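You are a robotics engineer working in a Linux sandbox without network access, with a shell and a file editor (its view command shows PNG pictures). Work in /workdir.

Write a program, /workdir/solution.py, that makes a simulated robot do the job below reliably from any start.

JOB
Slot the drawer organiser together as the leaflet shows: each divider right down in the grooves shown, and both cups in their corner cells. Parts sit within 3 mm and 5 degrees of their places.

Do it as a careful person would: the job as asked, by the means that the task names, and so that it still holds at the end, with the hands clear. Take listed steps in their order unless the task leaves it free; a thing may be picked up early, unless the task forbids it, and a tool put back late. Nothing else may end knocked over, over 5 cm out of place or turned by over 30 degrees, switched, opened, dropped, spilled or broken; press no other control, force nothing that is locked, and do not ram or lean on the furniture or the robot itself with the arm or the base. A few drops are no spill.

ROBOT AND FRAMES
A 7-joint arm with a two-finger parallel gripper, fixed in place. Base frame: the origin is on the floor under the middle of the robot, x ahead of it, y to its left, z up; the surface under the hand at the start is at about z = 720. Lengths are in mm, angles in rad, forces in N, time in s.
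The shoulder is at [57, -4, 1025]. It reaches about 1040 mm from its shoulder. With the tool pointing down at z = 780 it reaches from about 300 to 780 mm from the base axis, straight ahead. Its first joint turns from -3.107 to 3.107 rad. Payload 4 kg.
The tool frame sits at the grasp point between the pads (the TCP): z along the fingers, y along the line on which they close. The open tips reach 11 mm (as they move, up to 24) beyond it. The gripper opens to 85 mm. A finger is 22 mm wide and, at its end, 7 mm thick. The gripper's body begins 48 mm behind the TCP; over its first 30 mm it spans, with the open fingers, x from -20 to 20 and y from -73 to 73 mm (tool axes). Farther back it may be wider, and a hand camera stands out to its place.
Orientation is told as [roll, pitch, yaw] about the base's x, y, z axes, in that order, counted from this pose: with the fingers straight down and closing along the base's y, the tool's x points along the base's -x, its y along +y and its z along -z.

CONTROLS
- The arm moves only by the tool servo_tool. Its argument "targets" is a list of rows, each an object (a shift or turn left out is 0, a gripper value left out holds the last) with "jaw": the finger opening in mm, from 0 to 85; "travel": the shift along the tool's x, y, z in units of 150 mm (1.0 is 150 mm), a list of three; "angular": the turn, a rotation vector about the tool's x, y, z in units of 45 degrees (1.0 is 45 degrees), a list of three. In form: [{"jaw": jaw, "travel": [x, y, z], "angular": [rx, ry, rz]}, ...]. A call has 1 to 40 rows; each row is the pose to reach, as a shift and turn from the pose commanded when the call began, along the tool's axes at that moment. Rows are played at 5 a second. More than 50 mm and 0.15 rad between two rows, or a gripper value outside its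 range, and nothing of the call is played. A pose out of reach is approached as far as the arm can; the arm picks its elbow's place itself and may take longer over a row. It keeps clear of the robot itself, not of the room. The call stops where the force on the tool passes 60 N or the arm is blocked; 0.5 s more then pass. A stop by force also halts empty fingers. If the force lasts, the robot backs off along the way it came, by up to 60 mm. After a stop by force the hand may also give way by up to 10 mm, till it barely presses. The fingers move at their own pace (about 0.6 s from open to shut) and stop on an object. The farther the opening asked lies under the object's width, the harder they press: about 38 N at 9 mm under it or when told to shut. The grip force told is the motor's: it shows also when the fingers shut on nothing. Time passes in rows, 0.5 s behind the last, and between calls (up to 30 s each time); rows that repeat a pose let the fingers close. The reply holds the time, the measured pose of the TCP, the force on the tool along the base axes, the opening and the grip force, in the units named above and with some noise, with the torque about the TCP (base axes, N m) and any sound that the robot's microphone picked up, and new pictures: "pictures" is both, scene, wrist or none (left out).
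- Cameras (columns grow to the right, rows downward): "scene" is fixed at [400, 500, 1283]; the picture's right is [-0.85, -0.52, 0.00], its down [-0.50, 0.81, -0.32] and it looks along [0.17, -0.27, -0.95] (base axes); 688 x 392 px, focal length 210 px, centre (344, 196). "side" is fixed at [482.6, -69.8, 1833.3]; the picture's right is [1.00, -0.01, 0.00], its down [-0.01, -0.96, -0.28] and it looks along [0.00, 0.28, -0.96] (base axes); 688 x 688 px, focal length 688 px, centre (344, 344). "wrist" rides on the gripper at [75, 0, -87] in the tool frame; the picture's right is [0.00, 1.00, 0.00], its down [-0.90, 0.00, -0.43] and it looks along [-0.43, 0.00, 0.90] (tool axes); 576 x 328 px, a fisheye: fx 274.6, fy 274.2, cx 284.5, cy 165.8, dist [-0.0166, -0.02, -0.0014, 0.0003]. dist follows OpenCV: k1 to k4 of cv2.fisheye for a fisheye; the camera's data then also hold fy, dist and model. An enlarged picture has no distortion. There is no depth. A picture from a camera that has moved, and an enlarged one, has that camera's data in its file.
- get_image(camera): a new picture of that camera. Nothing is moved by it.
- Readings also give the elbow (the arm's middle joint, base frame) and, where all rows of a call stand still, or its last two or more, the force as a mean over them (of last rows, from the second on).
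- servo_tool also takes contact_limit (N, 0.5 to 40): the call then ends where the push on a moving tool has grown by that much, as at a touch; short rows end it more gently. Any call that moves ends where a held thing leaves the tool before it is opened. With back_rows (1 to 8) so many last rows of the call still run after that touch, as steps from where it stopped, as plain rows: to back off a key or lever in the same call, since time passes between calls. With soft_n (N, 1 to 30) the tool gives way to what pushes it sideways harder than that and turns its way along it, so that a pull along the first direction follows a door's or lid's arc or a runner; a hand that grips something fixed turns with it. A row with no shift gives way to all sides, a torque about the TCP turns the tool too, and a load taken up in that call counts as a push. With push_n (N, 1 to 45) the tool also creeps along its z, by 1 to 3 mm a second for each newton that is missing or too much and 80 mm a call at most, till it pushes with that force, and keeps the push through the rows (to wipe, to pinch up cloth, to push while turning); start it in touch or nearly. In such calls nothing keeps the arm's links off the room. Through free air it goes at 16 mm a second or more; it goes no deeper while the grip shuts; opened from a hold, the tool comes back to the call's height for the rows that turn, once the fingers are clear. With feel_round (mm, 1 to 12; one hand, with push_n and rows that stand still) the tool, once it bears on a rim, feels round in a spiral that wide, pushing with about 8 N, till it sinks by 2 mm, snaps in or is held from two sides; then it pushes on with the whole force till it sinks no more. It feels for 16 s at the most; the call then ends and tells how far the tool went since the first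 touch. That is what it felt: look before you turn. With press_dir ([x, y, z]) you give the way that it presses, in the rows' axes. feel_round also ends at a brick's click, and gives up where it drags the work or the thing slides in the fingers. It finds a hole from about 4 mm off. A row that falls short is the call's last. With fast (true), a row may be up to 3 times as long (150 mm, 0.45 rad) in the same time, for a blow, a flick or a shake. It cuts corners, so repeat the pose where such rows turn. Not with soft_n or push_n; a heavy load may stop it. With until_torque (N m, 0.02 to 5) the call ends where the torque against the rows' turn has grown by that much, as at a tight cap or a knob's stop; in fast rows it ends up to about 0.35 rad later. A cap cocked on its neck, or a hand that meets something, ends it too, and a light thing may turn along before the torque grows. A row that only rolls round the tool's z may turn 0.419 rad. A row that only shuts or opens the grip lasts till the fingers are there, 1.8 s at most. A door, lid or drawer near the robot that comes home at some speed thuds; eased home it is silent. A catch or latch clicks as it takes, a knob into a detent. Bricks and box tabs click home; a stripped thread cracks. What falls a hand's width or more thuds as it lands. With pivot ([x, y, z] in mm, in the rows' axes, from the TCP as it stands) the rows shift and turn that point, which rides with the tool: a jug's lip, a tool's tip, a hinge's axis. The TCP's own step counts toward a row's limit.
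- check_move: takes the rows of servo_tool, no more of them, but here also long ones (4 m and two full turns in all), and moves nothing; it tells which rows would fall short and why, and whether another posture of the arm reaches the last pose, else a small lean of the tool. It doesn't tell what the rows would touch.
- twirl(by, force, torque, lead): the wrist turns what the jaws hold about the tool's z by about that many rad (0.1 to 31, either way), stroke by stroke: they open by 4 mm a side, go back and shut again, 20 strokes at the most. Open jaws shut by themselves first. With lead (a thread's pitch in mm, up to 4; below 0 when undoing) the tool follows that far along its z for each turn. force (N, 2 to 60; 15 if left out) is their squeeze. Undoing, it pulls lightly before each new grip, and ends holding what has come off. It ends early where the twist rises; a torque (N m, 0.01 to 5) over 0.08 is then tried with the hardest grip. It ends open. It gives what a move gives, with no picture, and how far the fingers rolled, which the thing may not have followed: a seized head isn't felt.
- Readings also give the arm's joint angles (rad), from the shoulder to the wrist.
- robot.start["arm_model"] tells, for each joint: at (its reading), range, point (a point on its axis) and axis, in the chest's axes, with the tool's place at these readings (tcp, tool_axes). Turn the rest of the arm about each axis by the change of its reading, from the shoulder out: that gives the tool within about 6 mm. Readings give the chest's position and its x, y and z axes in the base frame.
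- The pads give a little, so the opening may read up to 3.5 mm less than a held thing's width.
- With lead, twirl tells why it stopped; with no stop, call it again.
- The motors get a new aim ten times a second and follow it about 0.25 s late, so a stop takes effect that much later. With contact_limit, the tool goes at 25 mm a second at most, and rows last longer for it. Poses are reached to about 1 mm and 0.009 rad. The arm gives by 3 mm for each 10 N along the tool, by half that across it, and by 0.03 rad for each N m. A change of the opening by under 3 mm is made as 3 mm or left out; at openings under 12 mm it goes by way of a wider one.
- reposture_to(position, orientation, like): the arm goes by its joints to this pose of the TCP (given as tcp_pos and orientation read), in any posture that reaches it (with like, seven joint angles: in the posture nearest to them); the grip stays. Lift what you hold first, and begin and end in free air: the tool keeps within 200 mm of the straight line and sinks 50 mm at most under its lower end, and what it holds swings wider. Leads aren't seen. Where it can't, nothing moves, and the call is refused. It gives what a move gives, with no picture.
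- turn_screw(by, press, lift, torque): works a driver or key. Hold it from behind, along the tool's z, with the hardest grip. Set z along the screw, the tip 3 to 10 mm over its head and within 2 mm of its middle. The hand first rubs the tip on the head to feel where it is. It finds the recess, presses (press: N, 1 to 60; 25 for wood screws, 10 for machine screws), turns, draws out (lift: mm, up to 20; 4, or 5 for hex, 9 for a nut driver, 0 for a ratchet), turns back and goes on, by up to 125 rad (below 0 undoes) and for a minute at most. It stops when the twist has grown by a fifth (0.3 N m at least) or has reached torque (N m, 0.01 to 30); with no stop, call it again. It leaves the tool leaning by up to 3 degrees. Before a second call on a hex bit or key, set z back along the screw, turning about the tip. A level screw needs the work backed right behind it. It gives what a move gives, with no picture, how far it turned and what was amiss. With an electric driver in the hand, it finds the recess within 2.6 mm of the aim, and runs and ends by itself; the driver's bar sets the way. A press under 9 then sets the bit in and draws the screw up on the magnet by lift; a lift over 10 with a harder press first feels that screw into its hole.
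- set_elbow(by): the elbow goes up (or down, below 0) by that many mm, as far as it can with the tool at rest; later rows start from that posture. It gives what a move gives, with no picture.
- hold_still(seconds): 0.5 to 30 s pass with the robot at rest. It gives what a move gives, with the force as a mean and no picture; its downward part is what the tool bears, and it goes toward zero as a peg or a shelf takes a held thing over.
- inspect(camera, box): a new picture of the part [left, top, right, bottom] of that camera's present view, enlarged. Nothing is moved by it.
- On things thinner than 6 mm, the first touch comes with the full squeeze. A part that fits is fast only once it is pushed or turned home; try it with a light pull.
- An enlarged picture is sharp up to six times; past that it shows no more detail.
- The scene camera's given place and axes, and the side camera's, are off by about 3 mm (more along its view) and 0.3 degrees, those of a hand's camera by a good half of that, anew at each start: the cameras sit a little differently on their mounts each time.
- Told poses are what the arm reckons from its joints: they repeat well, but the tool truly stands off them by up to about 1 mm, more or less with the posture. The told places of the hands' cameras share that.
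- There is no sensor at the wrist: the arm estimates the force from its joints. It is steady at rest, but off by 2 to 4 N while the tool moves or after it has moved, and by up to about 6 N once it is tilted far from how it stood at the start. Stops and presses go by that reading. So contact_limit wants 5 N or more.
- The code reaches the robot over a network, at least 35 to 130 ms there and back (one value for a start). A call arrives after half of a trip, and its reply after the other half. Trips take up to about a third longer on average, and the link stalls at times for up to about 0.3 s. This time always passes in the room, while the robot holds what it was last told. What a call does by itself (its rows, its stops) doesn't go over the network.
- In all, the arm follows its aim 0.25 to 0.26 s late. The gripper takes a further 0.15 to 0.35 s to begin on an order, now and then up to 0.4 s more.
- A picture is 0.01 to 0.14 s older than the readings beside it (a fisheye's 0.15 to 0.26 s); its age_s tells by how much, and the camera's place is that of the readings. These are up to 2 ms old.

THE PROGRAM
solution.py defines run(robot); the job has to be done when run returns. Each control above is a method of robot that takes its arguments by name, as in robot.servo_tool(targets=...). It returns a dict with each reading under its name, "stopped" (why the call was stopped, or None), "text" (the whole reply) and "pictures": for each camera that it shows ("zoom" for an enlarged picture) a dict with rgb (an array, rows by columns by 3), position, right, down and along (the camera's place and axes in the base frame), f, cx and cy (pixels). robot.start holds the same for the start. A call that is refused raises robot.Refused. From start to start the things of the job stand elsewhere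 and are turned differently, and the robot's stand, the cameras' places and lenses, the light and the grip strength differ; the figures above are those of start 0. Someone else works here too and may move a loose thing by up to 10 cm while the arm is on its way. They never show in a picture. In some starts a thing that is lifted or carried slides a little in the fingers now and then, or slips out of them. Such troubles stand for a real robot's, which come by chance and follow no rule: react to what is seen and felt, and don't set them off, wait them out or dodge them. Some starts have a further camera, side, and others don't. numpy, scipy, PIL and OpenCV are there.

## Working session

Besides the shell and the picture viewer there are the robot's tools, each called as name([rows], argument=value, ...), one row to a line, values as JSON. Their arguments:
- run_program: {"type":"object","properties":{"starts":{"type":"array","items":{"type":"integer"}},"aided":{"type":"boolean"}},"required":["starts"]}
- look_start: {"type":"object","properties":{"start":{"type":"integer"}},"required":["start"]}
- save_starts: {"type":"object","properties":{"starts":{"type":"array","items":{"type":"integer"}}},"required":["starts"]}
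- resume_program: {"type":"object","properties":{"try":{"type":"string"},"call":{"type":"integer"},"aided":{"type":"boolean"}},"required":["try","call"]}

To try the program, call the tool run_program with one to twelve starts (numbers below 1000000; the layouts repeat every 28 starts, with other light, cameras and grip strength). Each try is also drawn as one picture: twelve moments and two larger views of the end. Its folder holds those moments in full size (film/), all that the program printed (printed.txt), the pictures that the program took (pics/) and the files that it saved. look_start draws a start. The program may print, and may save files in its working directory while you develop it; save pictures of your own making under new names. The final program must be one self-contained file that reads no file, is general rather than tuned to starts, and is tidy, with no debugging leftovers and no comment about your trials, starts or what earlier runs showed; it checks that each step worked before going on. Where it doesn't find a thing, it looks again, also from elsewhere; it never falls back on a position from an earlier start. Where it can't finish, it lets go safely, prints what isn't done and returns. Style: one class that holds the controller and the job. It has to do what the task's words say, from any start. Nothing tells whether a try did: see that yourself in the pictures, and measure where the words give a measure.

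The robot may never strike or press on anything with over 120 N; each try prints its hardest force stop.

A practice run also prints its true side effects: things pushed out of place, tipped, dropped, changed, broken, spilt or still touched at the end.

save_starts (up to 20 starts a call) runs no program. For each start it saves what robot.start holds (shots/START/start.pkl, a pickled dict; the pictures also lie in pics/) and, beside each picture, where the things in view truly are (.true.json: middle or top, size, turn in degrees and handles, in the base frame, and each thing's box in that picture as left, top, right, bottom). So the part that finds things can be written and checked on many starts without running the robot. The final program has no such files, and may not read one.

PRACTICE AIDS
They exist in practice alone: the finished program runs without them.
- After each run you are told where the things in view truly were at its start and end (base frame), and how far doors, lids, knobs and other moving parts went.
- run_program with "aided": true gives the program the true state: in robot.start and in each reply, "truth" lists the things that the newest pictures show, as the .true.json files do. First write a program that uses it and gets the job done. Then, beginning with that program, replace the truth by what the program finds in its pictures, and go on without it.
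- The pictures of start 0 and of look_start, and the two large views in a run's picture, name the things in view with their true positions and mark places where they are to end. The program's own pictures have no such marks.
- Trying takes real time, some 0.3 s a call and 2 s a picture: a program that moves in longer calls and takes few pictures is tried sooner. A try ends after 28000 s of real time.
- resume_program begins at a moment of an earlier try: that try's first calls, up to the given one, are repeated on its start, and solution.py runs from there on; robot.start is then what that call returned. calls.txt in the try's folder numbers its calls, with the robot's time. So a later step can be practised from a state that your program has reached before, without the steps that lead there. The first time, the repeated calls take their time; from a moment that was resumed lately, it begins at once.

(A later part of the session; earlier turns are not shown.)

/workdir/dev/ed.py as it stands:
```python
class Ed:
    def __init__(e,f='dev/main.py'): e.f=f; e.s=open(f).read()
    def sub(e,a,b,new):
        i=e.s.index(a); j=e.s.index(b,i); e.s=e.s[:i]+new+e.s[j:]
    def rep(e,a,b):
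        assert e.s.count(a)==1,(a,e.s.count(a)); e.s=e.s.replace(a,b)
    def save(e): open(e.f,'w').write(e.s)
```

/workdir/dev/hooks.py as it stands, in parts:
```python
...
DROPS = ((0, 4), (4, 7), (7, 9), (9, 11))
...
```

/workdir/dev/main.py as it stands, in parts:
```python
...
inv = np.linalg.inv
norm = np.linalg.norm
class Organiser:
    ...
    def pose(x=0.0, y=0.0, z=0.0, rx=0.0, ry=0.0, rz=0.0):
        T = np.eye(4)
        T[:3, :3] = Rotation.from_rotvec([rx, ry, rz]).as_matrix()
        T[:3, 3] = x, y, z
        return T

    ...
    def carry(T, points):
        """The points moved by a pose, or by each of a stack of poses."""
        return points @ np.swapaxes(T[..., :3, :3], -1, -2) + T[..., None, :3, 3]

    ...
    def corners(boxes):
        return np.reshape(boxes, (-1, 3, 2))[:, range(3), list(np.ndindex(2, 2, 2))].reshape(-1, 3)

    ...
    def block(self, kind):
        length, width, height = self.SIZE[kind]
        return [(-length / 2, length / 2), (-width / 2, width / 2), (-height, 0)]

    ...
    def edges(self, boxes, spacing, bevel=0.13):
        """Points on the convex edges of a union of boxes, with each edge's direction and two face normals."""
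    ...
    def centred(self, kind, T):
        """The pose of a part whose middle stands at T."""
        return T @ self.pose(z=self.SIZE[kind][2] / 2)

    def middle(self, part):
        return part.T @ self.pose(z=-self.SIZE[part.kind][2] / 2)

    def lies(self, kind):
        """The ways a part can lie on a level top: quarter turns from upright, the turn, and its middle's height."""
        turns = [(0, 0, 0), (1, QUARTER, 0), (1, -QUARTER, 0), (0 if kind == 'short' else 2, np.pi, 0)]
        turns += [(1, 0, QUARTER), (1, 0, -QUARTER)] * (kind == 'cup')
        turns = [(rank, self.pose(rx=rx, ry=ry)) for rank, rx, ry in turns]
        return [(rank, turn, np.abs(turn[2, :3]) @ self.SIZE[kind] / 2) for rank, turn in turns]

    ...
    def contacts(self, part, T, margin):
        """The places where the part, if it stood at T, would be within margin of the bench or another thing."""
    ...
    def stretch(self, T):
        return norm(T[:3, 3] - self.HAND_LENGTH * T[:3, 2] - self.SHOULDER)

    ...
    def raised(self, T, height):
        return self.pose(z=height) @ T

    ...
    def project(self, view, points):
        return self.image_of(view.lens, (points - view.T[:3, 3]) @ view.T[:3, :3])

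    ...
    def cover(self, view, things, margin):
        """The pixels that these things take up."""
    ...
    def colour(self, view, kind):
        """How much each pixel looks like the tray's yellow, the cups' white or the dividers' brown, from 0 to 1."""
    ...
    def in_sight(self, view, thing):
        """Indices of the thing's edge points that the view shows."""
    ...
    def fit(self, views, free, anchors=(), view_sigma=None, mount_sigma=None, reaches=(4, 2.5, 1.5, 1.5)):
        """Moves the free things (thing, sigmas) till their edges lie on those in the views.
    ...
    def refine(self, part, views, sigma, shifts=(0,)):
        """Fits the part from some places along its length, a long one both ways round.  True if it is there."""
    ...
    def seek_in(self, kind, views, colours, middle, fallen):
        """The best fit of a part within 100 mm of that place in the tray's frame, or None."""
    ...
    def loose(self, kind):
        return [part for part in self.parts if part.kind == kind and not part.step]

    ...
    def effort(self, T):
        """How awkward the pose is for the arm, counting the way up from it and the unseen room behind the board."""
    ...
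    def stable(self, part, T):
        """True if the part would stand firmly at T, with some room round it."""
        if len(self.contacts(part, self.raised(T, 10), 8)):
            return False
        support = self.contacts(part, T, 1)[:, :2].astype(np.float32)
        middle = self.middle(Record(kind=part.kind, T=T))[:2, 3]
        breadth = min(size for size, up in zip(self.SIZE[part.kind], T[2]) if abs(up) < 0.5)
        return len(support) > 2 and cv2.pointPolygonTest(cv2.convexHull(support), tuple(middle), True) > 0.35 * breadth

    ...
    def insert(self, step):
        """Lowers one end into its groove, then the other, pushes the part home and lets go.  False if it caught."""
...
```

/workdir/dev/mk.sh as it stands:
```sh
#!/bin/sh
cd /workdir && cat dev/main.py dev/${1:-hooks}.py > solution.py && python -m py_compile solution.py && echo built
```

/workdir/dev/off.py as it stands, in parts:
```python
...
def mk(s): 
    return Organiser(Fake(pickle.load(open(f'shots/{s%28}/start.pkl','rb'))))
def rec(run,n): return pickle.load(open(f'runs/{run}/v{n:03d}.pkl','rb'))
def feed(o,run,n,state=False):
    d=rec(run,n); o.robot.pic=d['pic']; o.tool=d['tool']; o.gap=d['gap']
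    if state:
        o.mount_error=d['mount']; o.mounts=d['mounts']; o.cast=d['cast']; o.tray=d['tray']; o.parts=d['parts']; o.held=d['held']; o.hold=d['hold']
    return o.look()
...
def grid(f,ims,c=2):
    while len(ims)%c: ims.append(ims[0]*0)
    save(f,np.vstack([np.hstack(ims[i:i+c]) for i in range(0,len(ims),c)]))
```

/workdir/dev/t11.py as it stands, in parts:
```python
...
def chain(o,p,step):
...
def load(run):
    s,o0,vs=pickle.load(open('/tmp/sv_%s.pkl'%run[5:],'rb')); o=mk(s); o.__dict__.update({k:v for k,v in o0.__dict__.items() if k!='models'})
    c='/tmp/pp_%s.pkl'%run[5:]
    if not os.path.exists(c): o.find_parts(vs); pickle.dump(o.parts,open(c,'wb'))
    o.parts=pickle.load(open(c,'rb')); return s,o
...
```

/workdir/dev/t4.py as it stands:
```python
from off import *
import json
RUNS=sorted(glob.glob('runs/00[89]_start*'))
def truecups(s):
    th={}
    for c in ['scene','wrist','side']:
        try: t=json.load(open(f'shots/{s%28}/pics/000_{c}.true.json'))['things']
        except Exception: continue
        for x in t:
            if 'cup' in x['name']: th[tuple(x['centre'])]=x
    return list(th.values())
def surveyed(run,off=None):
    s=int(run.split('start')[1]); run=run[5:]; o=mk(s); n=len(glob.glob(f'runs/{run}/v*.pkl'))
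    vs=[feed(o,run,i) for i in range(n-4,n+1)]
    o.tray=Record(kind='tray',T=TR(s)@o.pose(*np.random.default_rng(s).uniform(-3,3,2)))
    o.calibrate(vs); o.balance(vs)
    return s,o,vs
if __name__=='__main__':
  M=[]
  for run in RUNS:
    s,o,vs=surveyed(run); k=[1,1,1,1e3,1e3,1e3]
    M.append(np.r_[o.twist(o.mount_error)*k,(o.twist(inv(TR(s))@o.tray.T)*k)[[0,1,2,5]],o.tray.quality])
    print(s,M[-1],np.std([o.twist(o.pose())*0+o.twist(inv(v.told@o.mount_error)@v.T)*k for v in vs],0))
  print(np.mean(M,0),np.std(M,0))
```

```bash
cd /workdir; export OMP_NUM_THREADS=1 OPENBLAS_NUM_THREADS=1
sed -i 's/> 0.35 \* breadth/> 0.45 * breadth/' dev/main.py
cat > dev/t12.py <<'E'
from t11 import *
rng=np.random.default_rng(int(sys.argv[1]))
for run in RUNS[int(sys.argv[1])::2]:
  for k in rng.choice(11,2,replace=False):
    s,o=load(run)
    for step in o.PLAN[:k+1]:
        seat=o.seat(step); p=min(o.loose(step[0]),key=lambda p:norm(p.T[:3,3]-seat[:3,3]))
        if step!=o.PLAN[k]: p.T,p.step=seat,step
    while True:
        rank,turn,h=o.lies(p.kind)[rng.integers(1,3)]
        x,y,yaw=rng.uniform((-330,-140,-3.14),(330,140,3.14)); lev=rng.choice([-45,-40,0,-33])
        T=o.centred(p.kind,o.tray.T@o.pose(x,y,h+lev,rz=yaw)@turn)
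        if len(o.contacts(p,T,0.5)) and not len(o.contacts(p,o.raised(T,1),0)): break
    p.T=T; print(s,p.kind,'(%.0f %.0f %d yaw %.0f)'%(x,y,lev,np.degrees(yaw)),chain(o,p,step),flush=True)
E
(python dev/t12.py 0 > /tmp/o0 2>&1 & python dev/t12.py 1 > /tmp/o1 2>&1; wait); cat /tmp/o0 /tmp/o1 | cut -c1-260
```

```text
1 short (70 64 0 yaw 16)  [w60 c12 tilt35 1s] ->(-263 -131 -25 up1 tilt55 1s) [w6 c0 tilt0 0s]
1 short (124 -31 0 yaw -131)  [w60 c11 tilt35 1s] ->(-239 -109 -25 up-1 tilt55 1s) [w6 c0 tilt0 0s]
112 short (248 -124 -45 yaw -59)  [w60 c18 tilt0 1s] ->(-332 -105 -42 up0 tilt0 2s) [w60 c10 tilt35 1s] ->(-205 -135 -25 up-1 tilt55 1s) [w6 c1 tilt8 0s]
112 cup (-133 48 0 yaw -108)  [w52 c5 tilt70 0s] ->(-283 -117 -18 up1 tilt20 1s) [w52 c0 tilt0 0s]
119 cup (312 109 -45 yaw 116)  [w52 c17 tilt20 1s] ->(-307 -117 -19 up0 tilt20 2s) [w52 c9 tilt34 0s] ->(-306 -117 -18 up1 tilt56 1s) [w52 c0 tilt0 0s]
119 short (26 -16 0 yaw 155)  [w60 c13 tilt35 1s] ->(-185 -140 -25 up1 tilt55 1s) [w6 c0 tilt0 0s]
123 long (-311 61 0 yaw -174)  [w40 c17 tilt0 1s] ->(-321 -125 -40 up0 tilt0 2s) [w52 c9 tilt35 1s] ->(-306 -123 -25 up1 tilt55 1s) [w10 c0 tilt0 0s]
123 short (-286 -44 -33 yaw -25)  [w60 c10 tilt35 1s] ->(-211 -130 -25 up-1 tilt55 1s) [w6 c0 tilt0 0s]
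130 cup (-248 -59 -33 yaw 31)  [w52 c10 tilt26 0s] ->(-318 -119 -18 up1 tilt64 1s) [w52 c0 tilt0 0s]
130 short (210 35 0 yaw 165)  [w60 c13 tilt35 1s] ->(-185 -140 -25 up1 tilt55 1s) [w6 c0 tilt0 0s]
134 cross (230 -99 0 yaw -34)  [w40 c17 tilt0 1s] ->(95 -77 4 up0 tilt0 35s) [w40 c17 tilt0 2s] ->(-362 -96 -41 up0 tilt0 30s) [w40 c17 tilt0 2s] ->(91 -75 4 up0 tilt0 34s) [w40 c17 tilt0 2s] ->(-343 -52 -41 up0 tilt0 27s) LOOP
134 long (-149 57 0 yaw 160)  [w40 c17 tilt0 1s] ->(-321 -125 -40 up0 tilt0 2s) [w52 c9 tilt35 1s] ->(-259 -139 -25 up1 tilt55 2s) [w10 c1 tilt0 0s]
137 long (206 47 0 yaw 165)  [w52 c10 tilt35 1s] ->(-323 -137 -25 up1 tilt55 1s) [w10 c1 tilt0 0s]
137 short (164 101 0 yaw -91)  [w60 c11 tilt35 1s] ->(-255 -113 -25 up-1 tilt55 1s) [w6 c0 tilt0 0s]
9 short (-10 135 -45 yaw 166)  [w60 c18 tilt5 1s] ->(-341 -108 -42 up0 tilt5 2s) [w60 c10 tilt35 1s] ->(-246 -134 -25 up-1 tilt55 1s) [w6 c0 tilt0 0s]
9 short (75 117 0 yaw -166)  [w60 c12 tilt35 1s] ->(-185 -140 -25 up1 tilt55 1s) [w6 c1 tilt4 0s]
118 cup (-232 89 -33 yaw 66)  [w52 c10 tilt26 0s] ->(-289 -117 -18 up1 tilt64 1s) [w52 c1 tilt0 0s]
118 short (219 -122 -45 yaw 117)  [w60 c18 tilt5 1s] ->(-274 -112 -42 up0 tilt5 2s) [w60 c10 tilt35 1s] ->(-246 -134 -25 up-1 tilt55 1s) [w6 c0 tilt0 0s]
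122 long (-121 54 0 yaw -116)  [w52 c9 tilt35 1s] ->(-258 -137 -25 up1 tilt55 1s) [w10 c1 tilt0 0s]
122 short (88 -33 0 yaw 81)  [w60 c11 tilt35 1s] ->(205 -135 -25 up-1 tilt55 1s) [w6 c0 tilt0 0s]
127 long (-29 24 0 yaw 122)  [w40 c17 tilt0 1s] ->(-314 -119 -40 up0 tilt0 2s) [w52 c10 tilt35 1s] ->(-332 -123 -25 up1 tilt55 1s) [w10 c0 tilt0 0s]
127 short (-89 -14 0 yaw -48)  [w60 c11 tilt35 1s] ->(-211 -130 -25 up-1 tilt55 1s) [w6 c1 tilt4 0s]
132 cup (14 -53 0 yaw -38)  [w52 c8 tilt42 0s] ->(-289 -117 -18 up1 tilt48 2s) [w52 c0 tilt0 0s]
132 long (93 -33 0 yaw -43)  [w52 c16 tilt35 1s] ->(-304 -130 -25 up1 tilt55 1s) [w10 c0 tilt0 0s]
135 long (202 36 0 yaw -49)  [w52 c10 tilt35 1s] ->(-304 -130 -25 up1 tilt55 1s) [w10 c0 tilt0 0s]
135 short (67 -59 0 yaw 102)  [w60 c11 tilt35 1s] ->(-255 -113 -25 up-1 tilt55 1s) [w6 c0 tilt0 0s]
139 short (305 11 -45 yaw 99)  [w60 c15 tilt50 1s] ->(-208 -131 -25 up1 tilt40 1s) [w6 c0 tilt0 0s]
139 cross (-241 -127 0 yaw -117)  [w40 c17 tilt0 3s] ->(64 -72 4 up0 tilt0 37s) [w40 c17 tilt0 3s] ->(-363 -97 -41 up0 tilt0 33s) [w40 c17 tilt0 2s] ->(-372 -97 -41 up0 tilt0 36s) [w40 c17 tilt0 2s] ->(-328 -114 -41 up0 tilt0 31s) LOOP
```

```bash
cd /workdir; export OMP_NUM_THREADS=1 OPENBLAS_NUM_THREADS=1
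cat > /tmp/e2.py <<'E'
import sys; sys.path.insert(0,'dev')
from ed import Ed
e=Ed()
e.rep("""                + max(x - 430, y - 135, 0) / 8)""","""                + 6 * (1 + T[2, 2]) + max(x - 430, y - 135, 0) / 8)""")
e.rep("cost=cost + 3 * (1 + (part.T @ T)[2, 2]) + self.effort(part.T @ T)","cost=cost + self.effort(part.T @ T)")
e.rep("        centre = block[0].mean(1)\n","        centre = block[0].mean(1)\n        dip = 7 if kind == 'cross' else -0.8     # stood on the long dividers, it has the fingertips between them\n")
e.rep(".min() > 0.8 - height]",".min() > -height - dip]")
e.sub("        support = self.contacts(part, T, 1)","    def plan_rest",'''        support = self.contacts(part, T, 1)[:, :2].astype(np.float32)
        breadth = min(size for size, up in zip(self.SIZE[part.kind], T[2]) if abs(up) < 0.5)
        core = self.carry(self.middle(Record(kind=part.kind, T=T)), 0.2 * self.corners(np.outer(self.SIZE[part.kind], (-1, 1))))
        return len(support) > 2 and all(cv2.pointPolygonTest(cv2.convexHull(support), (x, y), True) > 0.22 * breadth
                                        for x, y, _ in core)

''')
e.sub("            for x, y, yaw, draw in","        for _, rank, T in sorted(choices",'''            for x, y, yaw, level in self.random.uniform((-380, -132, -np.pi, 0), (380, 132, np.pi, 1), (4000, 4)):
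                on_tray = abs(x) < 180 and abs(y) < 100
                T = self.centred(part.kind, self.pose(x, y, height + (0 if on_tray else self.BOARD_TOP), rz=yaw) @ turn)
                if (self.carry(T, self.corners(self.block(part.kind)))[:, :2] < (420, 150)).all():
                    T = self.tray.T @ T
                    cost = self.effort(T @ inv(self.hold)) + self.stretch(self.pose(*T[:3, 3]) @ self.DOWN) / 100
                    choices += [(20 * rank + 3 * on_tray + cost, rank, T)] * bool(cost < np.inf)
''')
e.rep("for x, y, yaw, level in self.random.uniform((-380, -132, -np.pi, 0), (380, 132, np.pi, 1), (4000, 4)):","for x, y, yaw in self.random.uniform(-1, 1, (4000, 3)) * (380, 132, np.pi):")
e.save()
E
python /tmp/e2.py; sed -i 's/rng.choice(11,2,replace=False)/rng.choice(4,1,replace=False)/' dev/t12.py
(python dev/t12.py 0 > /tmp/o0 2>&1 & python dev/t12.py 1 > /tmp/o1 2>&1; wait); cat /tmp/o0 /tmp/o1 | cut -c1-200; sh dev/mk.sh
```

```text
1 cross (220 80 -33 yaw -94)  [w54 c11 tilt45 1s] ->(-49 -91 20 up1 tilt45 2s) [w8 c0 tilt0 0s]
112 cross (-198 124 0 yaw -49)  [w40 c17 tilt0 1s] ->(-349 -81 -41 up0 tilt0 3s) [w54 c11 tilt40 1s] ->(-136 -53 20 up1 tilt50 2s) [w8 c0 tilt0 0s]
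119 cross (282 131 -45 yaw -175)  [w54 c13 tilt45 1s] ->(-72 -54 20 up1 tilt45 3s) [w8 c0 tilt0 0s]
123 cross (213 -6 -33 yaw -96)  [w54 c15 tilt35 1s] ->(-22 -49 20 up1 tilt55 2s) [w8 c0 tilt0 0s]
130 cross (-57 89 0 yaw 46)  [w54 c11 tilt40 1s] ->(-22 -49 20 up1 tilt50 3s) [w8 c0 tilt0 0s]
134 cross (142 -93 0 yaw -38)  [w40 c17 tilt0 1s] ->(-340 -118 -41 up0 tilt0 3s) [w54 c13 tilt45 1s] ->(-30 -81 20 up1 tilt45 2s) [w8 c0 tilt0 0s]
137 cross (-119 -87 0 yaw 62)  [w54 c11 tilt40 1s] ->(-112 -36 20 up1 tilt50 2s) [w8 c0 tilt0 0s]
9 long (-51 92 0 yaw -33)  [w52 c12 tilt35 1s] ->(-316 -99 -25 up1 tilt55 2s) [w10 c0 tilt0 0s]
118 cross (27 -62 0 yaw -122)  [w54 c11 tilt40 1s] ->(-131 -29 20 up1 tilt50 3s) [w8 c0 tilt0 0s]
122 long (75 117 0 yaw -166)  [w52 c11 tilt35 1s] ->(-314 -49 -25 up1 tilt55 2s) [w10 c1 tilt0 0s]
127 cross (-158 95 0 yaw 3)  [w54 c14 tilt45 1s] ->(-140 -51 20 up1 tilt45 2s) [w8 c0 tilt0 0s]
132 cross (-12 111 0 yaw -28)  [w54 c13 tilt45 1s] ->(-108 -83 20 up1 tilt45 2s) [w8 c0 tilt0 0s]
135 cross (102 -19 0 yaw 132)  [w54 c11 tilt40 1s] ->(-47 -44 20 up1 tilt50 2s) [w8 c0 tilt0 0s]
139 long (-82 -22 0 yaw 59)  [w52 c10 tilt35 1s] ->(-316 -99 -25 up1 tilt55 3s) [w10 c1 tilt0 0s]
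built
```

run_program(starts=[162,163,164,165,166,167], aided=true)

```text
start 162: the program ran to its end; ended at 768 s after 339 calls; force stops 0; side effects: none; picture: runs/018_start162/film.png
truly, at the start (base frame, mm): long divider middle [404.0, 276.0, 752.0], turned -45.0 degrees; cross divider middle [337.0, 532.0, 752.0], turned -45.0 degrees; square cup middle [307.0, 669.0, 759.0], turned 76.0 degrees; long divider middle [616.0, 491.0, 740.0], turned 137.0 degrees; cross divider middle [660.0, 210.0, 752.0], turned -45.0 degrees; square cup middle [865.0, 147.0, 753.0], turned 38.0 degrees; short divider middle [343.0, 612.0, 752.0], turned -45.0 degrees; short divider middle [262.0, 530.0, 752.0], turned -45.0 degrees; short divider middle [739.0, 216.0, 752.0], turned -45.0 degrees; short divider middle [658.0, 134.0, 752.0], turned -45.0 degrees; short divider middle [697.0, 95.0, 752.0], turned -45.0 degrees; bamboo drawer tray middle [499.0, 371.0, 754.0], turned -45.0 degrees; organiser kit board middle [499.0, 371.0, 732.0], turned -45.0 degrees; orange t-shirt middle [866.0, -50.0, 764.0], its own corners (two of the hem, then the upper outer ends) [[805.0, -122.0, 723.0], [860.0, -30.0, 722.0], [900.0, -198.0, 732.0], [775.0, -56.0, 721.0]], the middle of its top edge [966.0, 5.0, 725.0], 12% lying open
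truly, at the end (base frame, mm): long divider middle [522.0, 396.0, 757.0], turned -45.0 degrees; cross divider middle [578.0, 294.0, 757.0], turned -45.0 degrees; square cup middle [648.0, 318.0, 764.0], turned -45.0 degrees; long divider middle [476.0, 349.0, 757.0], turned -45.0 degrees; cross divider middle [534.0, 337.0, 757.0], turned -45.0 degrees; square cup middle [554.0, 225.0, 764.0], turned 45.0 degrees; short divider middle [464.0, 501.0, 757.0], turned -45.0 degrees; short divider middle [503.0, 461.0, 757.0], turned -45.0 degrees; short divider middle [371.0, 407.0, 757.0], turned -45.0 degrees; short divider middle [542.0, 423.0, 757.0], turned -45.0 degrees; short divider middle [456.0, 416.0, 757.0], turned -45.0 degrees; bamboo drawer tray middle [499.0, 372.0, 754.0], turned -45.0 degrees; organiser kit board middle [499.0, 371.0, 732.0], turned -45.0 degrees; organiser leaflet middle [743.0, 595.0, 853.0], turned -53.0 degrees
truly, parts that move: vice handle turns from 0 (shut) to 4900 (open) degrees: 0 at the start, 0 to 0 on the way, 0 at the end; vice jaw slides from -2 (shut) to 55 (open) mm: -2 at the start, -2 to -2 on the way, -2 at the end
DROP ('long', 0, -33) call 24
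NOINSERT ('long', 0, -33) view 8 call 24
FORGET long (0 -33 54 up -0.04 -0.01 1.00) view 8 call 24
seek long v11 (0 -16 5 up -0.00 -1.00 -0.01) q 0.79 28s
setdown long (-69 -68 5 up 0.00 -1.00 0.00) call 45
setdown long (-336 -71 -25 up 0.00 -0.00 1.00) call 61
DROP ('short', -5, 66.2) call 200
NOINSERT ('short', -5, 66.2) view 52 call 200
FORGET short (123 65 59 up -0.08 -0.00 1.00) view 52 call 200
seek short v55 (197 50 -25 up 0.00 -0.00 -1.00) q 0.93 3s
DROP ('short', -115, -66.2) call 257
setdown short (-238 -129 -25 up -0.00 -0.00 1.00) call 257
FORGET short (-236 -130 54 up 0.01 -0.00 1.00) view 68 call 257
seek short v71 (-165 -101 20 up -0.00 0.00 1.00) q 0.88 2s
DROP ('cup', 143.1, -66) call 313
setdown cup (-265 -114 -18 up -0.00 0.00 1.00) call 313
FORGET cup (-178 -89 65 up -0.04 0.00 1.00) view 82 call 313
seek cup v85 (-78 -63 15 up 0.27 0.54 0.80) q 0.82 28s
placed 11 views 89 real 607

start 163: the program ran to its end; ended at 504 s after 233 calls; force stops 0; side effects: none; picture: runs/018_start163/film.png
truly, at the start (base frame, mm): long divider middle [404.0, 135.0, 752.0], turned -45.0 degrees; cross divider middle [337.0, 391.0, 752.0], turned -45.0 degrees; square cup middle [300.0, 563.0, 759.0], turned -111.0 degrees; long divider middle [593.0, 324.0, 752.0], turned -45.0 degrees; cross divider middle [660.0, 68.0, 752.0], turned -45.0 degrees; square cup middle [872.0, 9.0, 752.0], turned 41.0 degrees; short divider middle [343.0, 470.0, 752.0], turned -45.0 degrees; short divider middle [262.0, 389.0, 752.0], turned -45.0 degrees; short divider middle [739.0, 74.0, 752.0], turned -45.0 degrees; short divider middle [658.0, -7.0, 752.0], turned -45.0 degrees; short divider middle [696.0, -46.0, 752.0], turned -45.0 degrees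; bamboo drawer tray middle [499.0, 230.0, 754.0], turned -45.0 degrees; organiser kit board middle [499.0, 230.0, 732.0], turned -45.0 degrees
truly, at the end (base frame, mm): long divider middle [476.0, 208.0, 757.0], turned -45.0 degrees; cross divider middle [579.0, 152.0, 757.0], turned -45.0 degrees; square cup middle [300.0, 563.0, 759.0], turned -111.0 degrees; long divider middle [523.0, 254.0, 757.0], turned -45.0 degrees; cross divider middle [535.0, 195.0, 757.0], turned -45.0 degrees; square cup middle [873.0, 9.0, 752.0], turned 41.0 degrees; short divider middle [465.0, 358.0, 757.0], turned -45.0 degrees; short divider middle [503.0, 320.0, 757.0], turned -45.0 degrees; short divider middle [542.0, 281.0, 757.0], turned -45.0 degrees; short divider middle [457.0, 274.0, 757.0], turned -45.0 degrees; short divider middle [476.0, 165.0, 783.0], turned -55.0 degrees; bamboo drawer tray middle [499.0, 230.0, 754.0], turned -45.0 degrees; organiser kit board middle [499.0, 230.0, 732.0], turned -45.0 degrees; organiser leaflet middle [716.0, 465.0, 853.0], turned -60.0 degrees; orange t-shirt middle [866.0, -192.0, 764.0], its own corners (two of the hem, then the upper outer ends) [[805.0, -263.0, 723.0], [860.0, -171.0, 722.0], [900.0, -340.0, 732.0], [775.0, -198.0, 721.0]], the middle of its top edge [966.0, -136.0, 725.0], 12% lying open
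truly, parts that move: vice handle turns from 0 (shut) to 4900 (open) degrees: 0 at the start, 0 to 0 on the way, 0 at the end
DROP ('long', 0, 33) call 45
NOINSERT ('long', 0, 33) view 14 call 45
FORGET long (-1 33 54 up -0.04 0.00 1.00) view 14 call 45
seek long v17 (0 33 -20 up -0.00 -0.01 1.00) q 0.80 55s
DROP ('short', -115, 66.2) call 103
NOINSERT ('short', -115, 66.2) view 30 call 103
FORGET short (-157 66 60 up -0.11 0.01 0.99) view 30 call 103
seek short v33 (-265 50 -26 up 0.00 -0.02 1.00) q 0.95 4s
DROP ('short', -115, -66.2) call 202
NOINSERT ('short', -115, -66.2) view 58 call 202
FORGET short (-79 -61 60 up -0.14 -0.00 0.99) view 58 call 202
seek short v61 (135 81 9 up -0.60 0.68 0.42) q 0.64 16s
FORGET short (135 81 9 up -0.60 0.68 0.42) view 62 call 211
NOPICK ('short', -115, -66.2) 62
UNWIND 215 [ 0.6  0.9  0.7  1.   2.6 -1.3 -0.8]
seek short v65 (144 74 -4 up -0.68 -0.73 0.06) q 0.54 6s
FORGET short (144 74 -4 up -0.68 -0.73 0.06) view 66 call 225
NOPICK ('short', -115, -66.2) 66
seek short v69 (9 -63 -7 up 0.03 0.94 0.35) q 0.87 7s
RuntimeError: there is no way to grip a short
placed 8 views 69 real 408

start 164: the program ran to its end; ended at 117 s after 52 calls; force stops 0; side effects: none; picture: runs/018_start164/film.png
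truly, at the start (base frame, mm): long divider middle [333.0, 206.0, 752.0], turned -45.0 degrees; cross divider middle [267.0, 462.0, 752.0], turned -45.0 degrees; square cup middle [261.0, 616.0, 759.0], turned -148.0 degrees; long divider middle [523.0, 395.0, 752.0], turned -45.0 degrees; cross divider middle [589.0, 139.0, 752.0], turned -45.0 degrees; square cup middle [748.0, 82.0, 759.0], turned -49.0 degrees; short divider middle [272.0, 541.0, 752.0], turned -45.0 degrees; short divider middle [191.0, 460.0, 752.0], turned -45.0 degrees; short divider middle [668.0, 145.0, 752.0], turned -45.0 degrees; short divider middle [587.0, 64.0, 752.0], turned -45.0 degrees; short divider middle [626.0, 25.0, 752.0], turned -45.0 degrees
truly, at the end (base frame, mm): long divider middle [405.0, 277.0, 757.0], turned -45.0 degrees; cross divider middle [267.0, 462.0, 752.0], turned -45.0 degrees; square cup middle [261.0, 616.0, 759.0], turned -148.0 degrees; long divider middle [538.0, 397.0, 746.0], turned -52.0 degrees; cross divider middle [589.0, 139.0, 752.0], turned -45.0 degrees; square cup middle [748.0, 82.0, 759.0], turned -49.0 degrees; short divider middle [272.0, 541.0, 752.0], turned -45.0 degrees; short divider middle [191.0, 460.0, 752.0], turned -45.0 degrees; short divider middle [668.0, 145.0, 752.0], turned -45.0 degrees; short divider middle [587.0, 63.0, 752.0], turned -45.0 degrees; short divider middle [626.0, 25.0, 752.0], turned -45.0 degrees; bamboo drawer tray middle [429.0, 300.0, 754.0], turned -45.0 degrees; organiser kit board middle [428.0, 300.0, 732.0], turned -45.0 degrees; organiser leaflet middle [722.0, 451.0, 853.0], turned -30.0 degrees
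DROP ('long', 0, 33) call 45
NOINSERT ('long', 0, 33) view 14 call 45
FORGET long (0 33 54 up -0.04 0.00 1.00) view 14 call 45
seek long v17 (64 138 -29 up 0.04 0.99 -0.14) q 0.51 45s
RuntimeError: there is no way to grip a long
placed 1 views 17 real 154

start 165: the program ran to its end; ended at 449 s after 228 calls; force stops 0; side effects: none; picture: runs/018_start165/film.png
truly, at the start (base frame, mm): long divider middle [439.0, 170.0, 752.0], turned -45.0 degrees; cross divider middle [373.0, 426.0, 752.0], turned -45.0 degrees; square cup middle [376.0, 584.0, 759.0], turned -61.0 degrees; long divider middle [629.0, 360.0, 752.0], turned -45.0 degrees; cross divider middle [695.0, 104.0, 752.0], turned -45.0 degrees; square cup middle [860.0, 71.0, 759.0], turned 28.0 degrees; short divider middle [378.0, 506.0, 752.0], turned -45.0 degrees; short divider middle [297.0, 424.0, 752.0], turned -45.0 degrees; short divider middle [774.0, 109.0, 752.0], turned -45.0 degrees; short divider middle [693.0, 28.0, 752.0], turned -45.0 degrees; short divider middle [732.0, -11.0, 752.0], turned -45.0 degrees; bamboo drawer tray middle [534.0, 265.0, 754.0], turned -45.0 degrees; organiser kit board middle [534.0, 265.0, 732.0], turned -45.0 degrees
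truly, at the end (base frame, mm): long divider middle [511.0, 242.0, 757.0], turned -45.0 degrees; cross divider middle [614.0, 187.0, 757.0], turned -45.0 degrees; square cup middle [377.0, 584.0, 759.0], turned -61.0 degrees; long divider middle [558.0, 289.0, 757.0], turned -45.0 degrees; cross divider middle [570.0, 230.0, 757.0], turned -45.0 degrees; square cup middle [860.0, 71.0, 759.0], turned 28.0 degrees; short divider middle [500.0, 394.0, 757.0], turned -45.0 degrees; short divider middle [539.0, 354.0, 757.0], turned -45.0 degrees; short divider middle [578.0, 316.0, 757.0], turned -45.0 degrees; short divider middle [534.0, 260.0, 740.0], turned 20.0 degrees; short divider middle [493.0, 309.0, 757.0], turned -45.0 degrees; bamboo drawer tray middle [535.0, 265.0, 754.0], turned -45.0 degrees; organiser kit board middle [534.0, 265.0, 732.0], turned -45.0 degrees; organiser leaflet middle [722.0, 501.0, 853.0], turned -44.0 degrees
truly, parts that move: vice handle turns from 0 (shut) to 4900 (open) degrees: 0 at the start, 0 to 0 on the way, 0 at the end
DROP ('cross', 50.2, 0) call 66
NOINSERT ('cross', 50.2, 0) view 20 call 66
FORGET cross (57 -1 73 up -0.06 0.00 1.00) view 20 call 66
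seek cross v23 (164 -2 19 up -0.00 0.00 1.00) q 0.85 22s
DROP ('short', -60, 66.2) call 144
NOINSERT ('short', -60, 66.2) view 42 call 144
FORGET short (-183 -0 59 up -0.06 0.00 1.00) view 42 call 144
seek short v45 (-275 -53 -14 up -0.00 -0.01 -1.00) q 0.80 3s
DROP ('short', -60, 0) call 201
NOINSERT ('short', -60, 0) view 58 call 201
FORGET short (-47 -1 60 up -0.15 -0.00 0.99) view 58 call 201
seek short v61 (4 -4 -37 up -0.00 1.00 -0.03) q 0.68 4s
RuntimeError: there is no way to grip a short
placed 8 views 67 real 342

start 166: the program ran to its end; ended at 905 s after 423 calls; force stops 0; side effects: none; picture: runs/018_start166/film.png
truly, at the start (base frame, mm): long divider middle [368.0, 241.0, 752.0], turned -45.0 degrees; cross divider middle [302.0, 497.0, 752.0], turned -45.0 degrees; square cup middle [284.0, 679.0, 759.0], turned 132.0 degrees; long divider middle [558.0, 431.0, 752.0], turned -45.0 degrees; cross divider middle [624.0, 175.0, 752.0], turned -45.0 degrees; square cup middle [802.0, 95.0, 755.0], turned 82.0 degrees; short divider middle [308.0, 576.0, 752.0], turned -45.0 degrees; short divider middle [226.0, 495.0, 752.0], turned -45.0 degrees; short divider middle [704.0, 180.0, 752.0], turned -45.0 degrees; short divider middle [622.0, 99.0, 752.0], turned -45.0 degrees; short divider middle [661.0, 60.0, 752.0], turned -45.0 degrees; bamboo drawer tray middle [463.0, 336.0, 754.0], turned -45.0 degrees; organiser kit board middle [463.0, 336.0, 732.0], turned -45.0 degrees
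truly, at the end (base frame, mm): long divider middle [441.0, 313.0, 757.0], turned -45.0 degrees; cross divider middle [500.0, 301.0, 757.0], turned -45.0 degrees; square cup middle [519.0, 189.0, 764.0], turned -135.0 degrees; long divider middle [488.0, 360.0, 757.0], turned -45.0 degrees; cross divider middle [543.0, 257.0, 757.0], turned 135.0 degrees; square cup middle [612.0, 282.0, 764.0], turned 135.0 degrees; short divider middle [430.0, 464.0, 757.0], turned -45.0 degrees; short divider middle [468.0, 425.0, 757.0], turned -45.0 degrees; short divider middle [508.0, 386.0, 757.0], turned -45.0 degrees; short divider middle [422.0, 379.0, 757.0], turned -45.0 degrees; short divider middle [336.0, 370.0, 757.0], turned -45.0 degrees; bamboo drawer tray middle [464.0, 336.0, 754.0], turned -45.0 degrees; organiser kit board middle [463.0, 336.0, 732.0], turned -45.0 degrees; organiser leaflet middle [681.0, 582.0, 853.0], turned -48.0 degrees
truly, parts that move: vice handle turns from 0 (shut) to 4900 (open) degrees: 0 at the start, 0 to 0 on the way, 0 at the end; vice jaw slides from -2 (shut) to 55 (open) mm: -2 at the start, -2 to -2 on the way, -2 at the end
STOP 43 stopped in row 7: the held thing left the tool; the commanded pose is now the measured one
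NOINSERT ('long', 0, 33) view 14 call 43
FORGET long (-1 134 80 up -0.00 0.01 1.00) view 14 call 43
seek long v17 (-1 135 -25 up -0.00 -0.00 1.00) q 0.79 24s
STOP 79 stopped in row 5: the held thing left the tool; the commanded pose is now the measured one
SOUND 79 ['heard: thud']
NOINSERT ('cross', 50.2, 0) view 24 call 79
FORGET cross (154 1 70 up -0.03 0.00 1.00) view 24 call 79
seek cross v27 (202 0 -25 up -0.00 0.01 1.00) q 0.94 3s
DROP ('cross', 112.1, 0) call 115
setdown cross (23 -130 -25 up -0.00 0.00 1.00) call 115
FORGET cross (23 -130 36 up 0.00 -0.01 1.00) view 34 call 115
seek cross v37 (42 -170 -47 up -0.03 0.98 -0.22) q 0.89 4s
setdown cross (-358 -81 -41 up 0.00 1.00 0.00) call 136
setdown cross (-96 -93 20 up 0.00 0.00 1.00) call 151
DROP ('short', -115, 66.2) call 182
NOINSERT ('short', -115, 66.2) view 48 call 182
FORGET short (-134 68 60 up -0.13 0.00 0.99) view 48 call 182
seek short v51 (-248 61 -25 up -0.01 0.01 -1.00) q 0.92 5s
DROP ('short', -115, -66.2) call 281
NOINSERT ('short', -115, -66.2) view 76 call 281
FORGET short (-112 -65 60 up -0.14 -0.00 0.99) view 76 call 281
seek short v79 (-46 -65 -10 up -1.00 -0.01 -0.01) q 0.90 4s
setdown short (-221 -119 -25 up 0.00 -0.00 1.00) call 302
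DROP ('cup', 143.1, 66) call 333
NOINSERT ('cup', 143.1, 66) view 88 call 333
FORGET cup (111 73 65 up 0.00 0.12 0.99) view 88 call 333
seek cup v91 (4 80 27 up 0.00 -0.00 -1.00) q 0.95 6s
setdown cup (-320 -105 -19 up -1.00 -0.00 0.00) call 353
setdown cup (270 -117 -18 up 0.00 -0.00 1.00) call 368
setdown cup (-264 -115 -18 up 0.00 0.00 1.00) call 402
placed 11 views 105 real 618

start 167: the program ran to its end; ended at 896 s after 391 calls; force stops 0; side effects: none; picture: runs/018_start167/film.png
truly, at the start (base frame, mm): long divider middle [368.0, 241.0, 752.0], turned -45.0 degrees; cross divider middle [302.0, 497.0, 752.0], turned -45.0 degrees; square cup middle [248.0, 658.0, 759.0], turned -3.0 degrees; long divider middle [558.0, 431.0, 752.0], turned -45.0 degrees; cross divider middle [624.0, 175.0, 752.0], turned -45.0 degrees; square cup middle [785.0, 158.0, 759.0], turned 25.0 degrees; short divider middle [308.0, 576.0, 752.0], turned -45.0 degrees; short divider middle [226.0, 495.0, 752.0], turned -45.0 degrees; short divider middle [704.0, 180.0, 752.0], turned -45.0 degrees; short divider middle [622.0, 99.0, 752.0], turned -45.0 degrees; short divider middle [661.0, 60.0, 752.0], turned -45.0 degrees; bamboo drawer tray middle [463.0, 336.0, 754.0], turned -45.0 degrees; organiser kit board middle [463.0, 336.0, 732.0], turned -45.0 degrees; organiser leaflet middle [688.0, 525.0, 853.0], turned -40.0 degrees
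truly, at the end (base frame, mm): long divider middle [441.0, 313.0, 757.0], turned -45.0 degrees; cross divider middle [543.0, 258.0, 757.0], turned -45.0 degrees; square cup middle [519.0, 189.0, 764.0], turned -45.0 degrees; long divider middle [488.0, 360.0, 757.0], turned -45.0 degrees; cross divider middle [500.0, 301.0, 757.0], turned -45.0 degrees; square cup middle [613.0, 283.0, 764.0], turned 45.0 degrees; short divider middle [336.0, 371.0, 757.0], turned -45.0 degrees; short divider middle [430.0, 465.0, 757.0], turned -45.0 degrees; short divider middle [469.0, 426.0, 757.0], turned -45.0 degrees; short divider middle [507.0, 387.0, 757.0], turned -45.0 degrees; short divider middle [422.0, 379.0, 757.0], turned -45.0 degrees; bamboo drawer tray middle [464.0, 336.0, 754.0], turned -45.0 degrees; organiser kit board middle [463.0, 336.0, 732.0], turned -45.0 degrees; organiser leaflet middle [731.0, 568.0, 853.0], turned -45.0 degrees
truly, parts that move: vice handle turns from 0 (shut) to 4900 (open) degrees: 0 at the start, 0 to 0 on the way, 0 at the end
DROP ('long', 0, 33) call 45
NOINSERT ('long', 0, 33) view 14 call 45
FORGET long (0 32 54 up -0.04 -0.00 1.00) view 14 call 45
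seek long v17 (-5 33 0 up -0.12 -0.02 0.99) q 0.71 66s
DROP ('short', -115, 66.2) call 123
NOINSERT ('short', -115, 66.2) view 36 call 123
FORGET short (-119 68 61 up -0.15 -0.00 0.99) view 36 call 123
seek short v39 (4 258 -31 up 0.09 0.35 0.93) q 0.57 12s
NOPICK ('short', -60, 66.2) 46
FORGET short (3 258 -32 up 0.09 0.35 0.93) view 47 call 157
NOPICK ('short', -60, 66.2) 47
seek short v50 (-59 -5 6 up -0.56 0.50 -0.65) q 0.56 5s
FORGET short (-57 -5 3 up -0.57 -0.50 0.65) view 51 call 170
NOPICK ('short', -60, 66.2) 51
seek short v54 (250 78 -8 up -0.50 0.77 0.40) q 0.67 46s
SLID 57 short 0.36 0.2
NOINSERT ('short', -60, 66.2) view 57 call 189
DROP ('short', -60, 0) call 245
NOINSERT ('short', -60, 0) view 72 call 245
FORGET short (225 -38 58 up -0.04 0.00 1.00) view 72 call 245
seek short v75 (320 -54 -25 up -0.01 -0.00 1.00) q 0.90 3s
FORGET short (250 78 -8 up -0.50 0.77 0.40) view 82 call 274
NOPICK ('short', -115, -66.2) 82
seek short v85 (155 20 25 up 0.28 0.69 -0.67) q 0.53 4s
FORGET short (155 20 25 up 0.28 -0.69 0.67) view 86 call 285
NOPICK ('short', -115, -66.2) 86
seek short v89 (-134 88 15 up -0.10 -0.84 0.53) q 0.72 33s
FORGET short (-134 88 15 up -0.10 -0.84 0.53) view 90 call 295
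NOPICK ('short', -115, -66.2) 90
seek short v93 (-225 66 -25 up 0.02 -0.35 0.94) q 0.84 3s
SLID 96 short 0.48 -1.6
NOINSERT ('short', -115, -66.2) view 96 call 313
DROP ('cup', 143.1, -66) call 366
NOINSERT ('cup', 143.1, -66) view 109 call 366
FORGET cup (78 -43 67 up -0.12 0.00 0.99) view 109 call 366
seek cup v112 (-43 -19 28 up -0.00 0.00 1.00) q 0.80 30s
placed 11 views 116 real 715
```

```bash
cd /workdir; export OMP_NUM_THREADS=1 OPENBLAS_NUM_THREADS=1
cp dev/main.py dev/main_v4.py
cat > dev/d4.py <<'E'
from off import *
ims=[]
for a in sys.argv[1:]:
    run,ns=a.split(':'); s=int(run.split('start')[1]); o=mk(s)
    for n in map(int,ns.split(',')):
        im=np.asarray(rec(run,n)['pic']['rgb']); ims.append(im[:250,88:488])
grid('/tmp/a.png',ims,3)
E
python dev/d4.py 018_start163:59,60,61 018_start165:59,60,61 018_start164:15,16,17 018_start167:37,38,39
```

```text
(no output)
```

View /tmp/a.png

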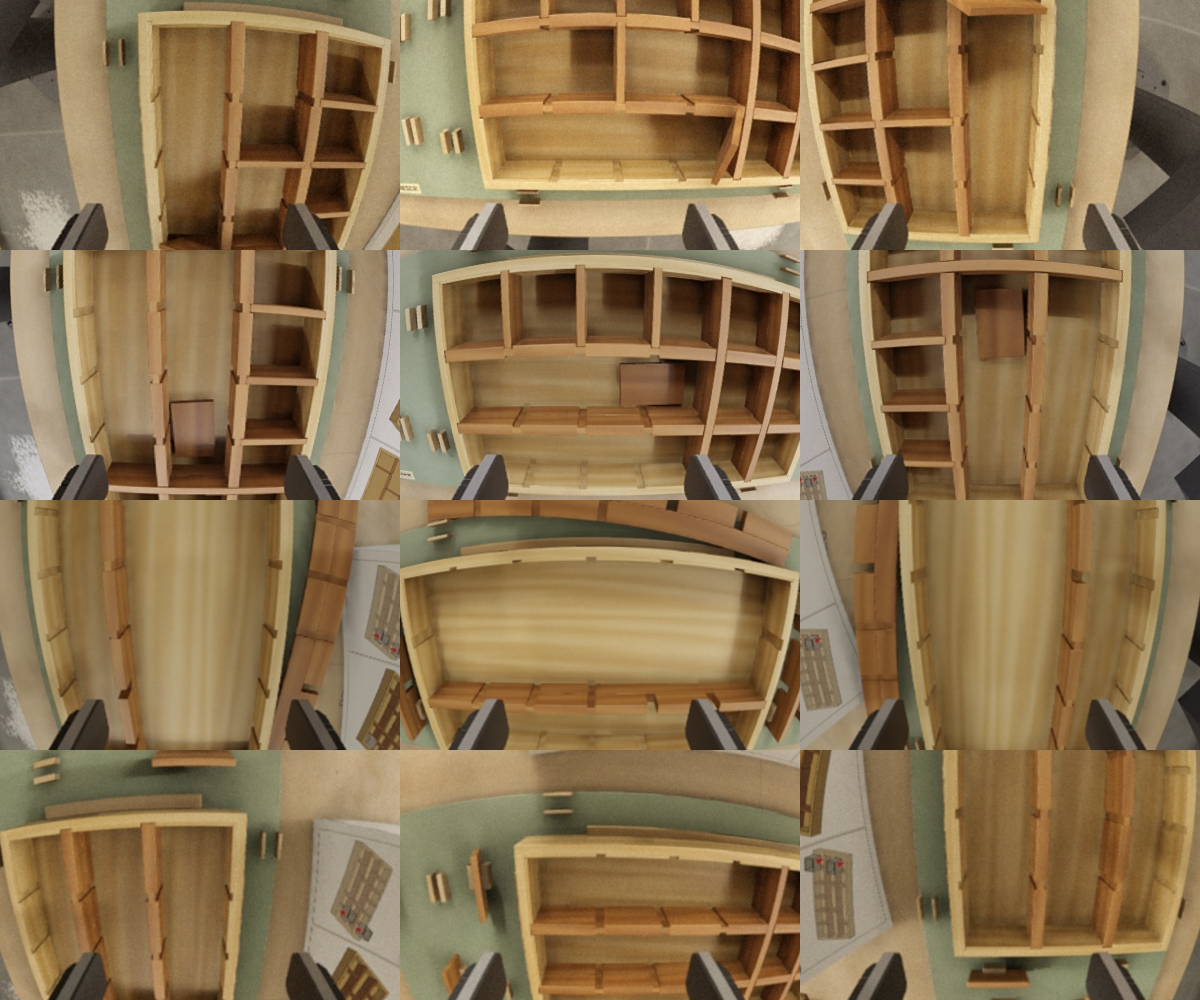

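```bash
cd /workdir; export OMP_NUM_THREADS=1 OPENBLAS_NUM_THREADS=1
cat > /tmp/e3.py <<'E'
import sys; sys.path.insert(0,'dev')
from ed import Ed
e=Ed()
e.rep("""                if (self.refine(part, views, sigma, (0, -4, 4)) and len(self.contacts(part, part.T, 4))
                        and not len(self.contacts(part, part.T, -2))):
""","""                if self.refine(part, views, sigma, (0, -4, 4)) and self.at_rest(part):
""")
e.rep("""    @staticmethod
    def tip_length""",'''    def footing(self, part, T, margin, points):
        """How far the points lie inside the area between the part's contacts, as seen from above."""
        support = self.contacts(part, T, margin)[:, :2].astype(np.float32)
        if len(support) < 3:
            return -np.inf
        return min(cv2.pointPolygonTest(cv2.convexHull(support), (x, y), True) for x, y, _ in points)

    def at_rest(self, part):
        """True if the part could lie as it seems to: borne by other things, and going through none."""
        return not len(self.contacts(part, part.T, -2)) and self.footing(part, part.T, 4, [self.middle(part)[:3, 3]]) > -6

    @staticmethod
    def tip_length''')
e.sub("        support = self.contacts(part, T, 1)","    def plan_rest",'''        breadth = min(size for size, up in zip(self.SIZE[part.kind], T[2]) if abs(up) < 0.5)
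        core = self.carry(self.middle(Record(kind=part.kind, T=T)), 0.2 * self.corners(np.outer(self.SIZE[part.kind], (-1, 1))))
        return self.footing(part, T, 1, core) > 0.22 * breadth

''')
e.sub("    def seek(self","    def find_parts",'''    def without_known(self, view):
        """A copy of the view in which the edges of the things known so far are masked."""
        known = np.zeros_like(view.usable)
        for thing in [self.tray] + self.parts:
            points = self.models[thing.kind].edges.point[self.in_sight(view, thing)]
            columns, rows = np.rint(self.project(view, self.carry(thing.T, points))).astype(int).T
            known[rows, columns] = 1
        known = cv2.dilate(known, np.ones((3, 3), np.uint8))
        field = view.field * (1 - cv2.dilate(known, np.ones((3, 3), np.uint8)))[..., None]
        return Record(**{**vars(view), 'field': field, 'usable': view.usable * (1 - known)})

    def seek(self, kind, views, near, fallen=False):
        """The likeliest part of that kind that is not known yet, sought outwards from a place in the tray's frame."""
        colours = [self.colour(view, kind) * np.where(self.cover(view, self.parts, 2), 0.7 * fallen, 1) for view in views]
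        views = [self.without_known(view) for view in views]
        tiles = sorted(product(range(-450, 451, 180), (-170, 0, 170)), key=lambda tile: norm(np.subtract(tile, near)))
        found = []
        for middle in [near] + tiles[:6 if fallen else None]:
            found += filter(None, [self.seek_in(kind, views, colours, middle, fallen)])
            if found and (found[-1].quality > 0.78 or not fallen):
                break
        return max(found, key=lambda part: part.quality, default=None)

''')
e.rep("            self.seek(kind, views, near)\n","            self.parts += filter(None, [self.seek(kind, views, near)])\n")
e.save()
E
python /tmp/e3.py
cat > dev/s1.py <<'E'
from off import *
NAME={'long':'long divider','cross':'cross divider','short':'short divider','cup':'square cup'}
CASES=[('018_start162','long',9),('018_start162','short',53),('018_start162','short',69),('018_start162','cup',83),('018_start163','long',15),('018_start163','short',59),('018_start163','short',63),('018_start163','short',67),('018_start164','long',15),('018_start165','cross',21),('018_start165','short',43),('018_start165','short',59),('018_start166','cross',35),('018_start166','short',77),('018_start166','cup',89),('018_start167','long',15),('018_start167','short',37),('018_start167','short',48),('018_start167','short',83),('018_start167','short',87),('018_start167','short',91),('018_start167','cup',110)]
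def case(run,kind,n,count=3):
    o=mk(int(run.split('start')[1])); vs=[]; tr=[]
    for k in range(n,n+count):
        v=feed(o,run,k,True); o.fit([v],[],[o.tray],view_sigma=(0.5,0.5,0.5,.001,.001,.001)); vs.append(v)
        tr+=[np.array(t['centre']) for t in rec(run,k)['truth'] or [] if t['name']==NAME[kind]]
    near=np.mean([(inv(o.tray.T)@v.tool)[:2,3] for v in vs[-3:]],0)
    tr=[c for c in tr if all(norm(c-o.middle(p)[:3,3])>8 for p in o.parts)]
    return o,vs,near,(inv(o.tray.T)@np.r_[tr[-1],1])[:3] if tr else np.full(3,np.nan)
def lie(o,p):
    M=inv(o.tray.T)@o.middle(p); return '(%.0f %.0f %.0f up %.2f %.2f %.2f)'%(*M[:3,3],*M[2,:3])
if __name__=='__main__':
  for run,kind,n in CASES[int(sys.argv[1])::2]:
    o,vs,near,tr=case(run,kind,n); t=time.time()
    p=o.seek(kind,vs,near,True)
    print(run[-3:],kind,n,'off %.0f'%norm(tr[:2]-near),'true',tr.round(),p and '%s q%.2f/%d err %.0f'%(lie(o,p),p.quality,p.seen,norm((inv(o.tray.T)@o.middle(p))[:3,3]-tr)),'%.0fs'%(time.time()-t),flush=True)
E
(python dev/s1.py 0 > /tmp/o0 2>&1 & python dev/s1.py 1 > /tmp/o1 2>&1; wait); cat /tmp/o0 /tmp/o1 | cut -c1-200
```

```text
162 long 9 off 17 true [ -0. -16.   5.] (0 -16 5 up -0.00 -1.00 -0.01) q0.81/1526 err 1 17s
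162 short 69 off 76 true [-166. -101.   20.] (-165 -101 20 up 0.00 0.00 1.00) q0.91/269 err 1 2s
163 long 15 off 2 true [  0.  34. -20.] (0 33 -20 up -0.00 -0.02 1.00) q0.80/1305 err 2 20s
163 short 63 off 178 true [ 30. -61.   6.] (-115 73 7 up 0.06 1.00 -0.05) q0.59/90 err 198 25s
164 long 15 off 114 true [  9. 146. -31.] (0 -33 -21 up 0.01 0.00 1.00) q0.87/121 err 179 44s
165 short 43 off 105 true [-274.  -53.  -13.] (-275 -53 -14 up 0.00 -0.01 1.00) q0.80/332 err 2 3s
166 cross 35 off 45 true [  42. -170.  -47.] (42 -170 -47 up -0.03 0.98 -0.22) q0.89/1288 err 0 4s
166 cup 89 off 106 true [ 5. 80. 27.] (4 80 27 up 0.00 -0.01 1.00) q0.94/685 err 1 8s
167 short 37 off 105 true [-224.   66.  -25.] (2 255 -33 up 0.05 0.33 0.94) q0.63/130 err 295 22s
167 short 83 off 474 true [-224.   66.  -25.] None 21s
167 short 91 off 93 true [-224.   66.  -25.] (-225 66 -25 up -0.02 0.35 0.94) q0.84/352 err 1 3s
162 short 53 off 75 true [196.  50. -25.] (197 50 -25 up -0.00 0.01 -1.00) q0.94/275 err 1 4s
162 cup 83 off 103 true [-79. -62.  15.] (-78 -62 15 up -0.28 -0.53 0.80) q0.92/690 err 1 21s
163 short 59 off 108 true [ 30. -61.   6.] None 20s
163 short 67 off 177 true [ 30. -61.   6.] (16 -56 2 up 0.11 0.99 0.11) q0.91/47 err 15 20s
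165 cross 21 off 108 true [165.  -3.  19.] (165 -2 19 up 0.00 -0.01 1.00) q0.88/792 err 1 8s
165 short 59 off 51 true [  4.  -4. -37.] (3 -5 -36 up 0.01 -1.00 0.03) q0.74/306 err 1 21s
166 short 77 off 67 true [-45. -65. -10.] (-46 -65 -10 up -1.00 -0.01 -0.01) q0.90/293 err 1 10s
167 long 15 off 4 true [-4. 34. -0.] (-5 34 0 up -0.12 -0.01 0.99) q0.74/1354 err 1 137s
167 short 48 off 231 true [-224.   66.  -25.] (-233 60 -21 up 0.41 0.73 0.54) q0.88/154 err 12 21s
167 short 87 off 382 true [-224.   66.  -25.] None 23s
167 cup 110 off 124 true [-44. -18.  27.] (-44 -19 27 up -0.01 -0.00 1.00) q0.89/528 err 1 26s
```

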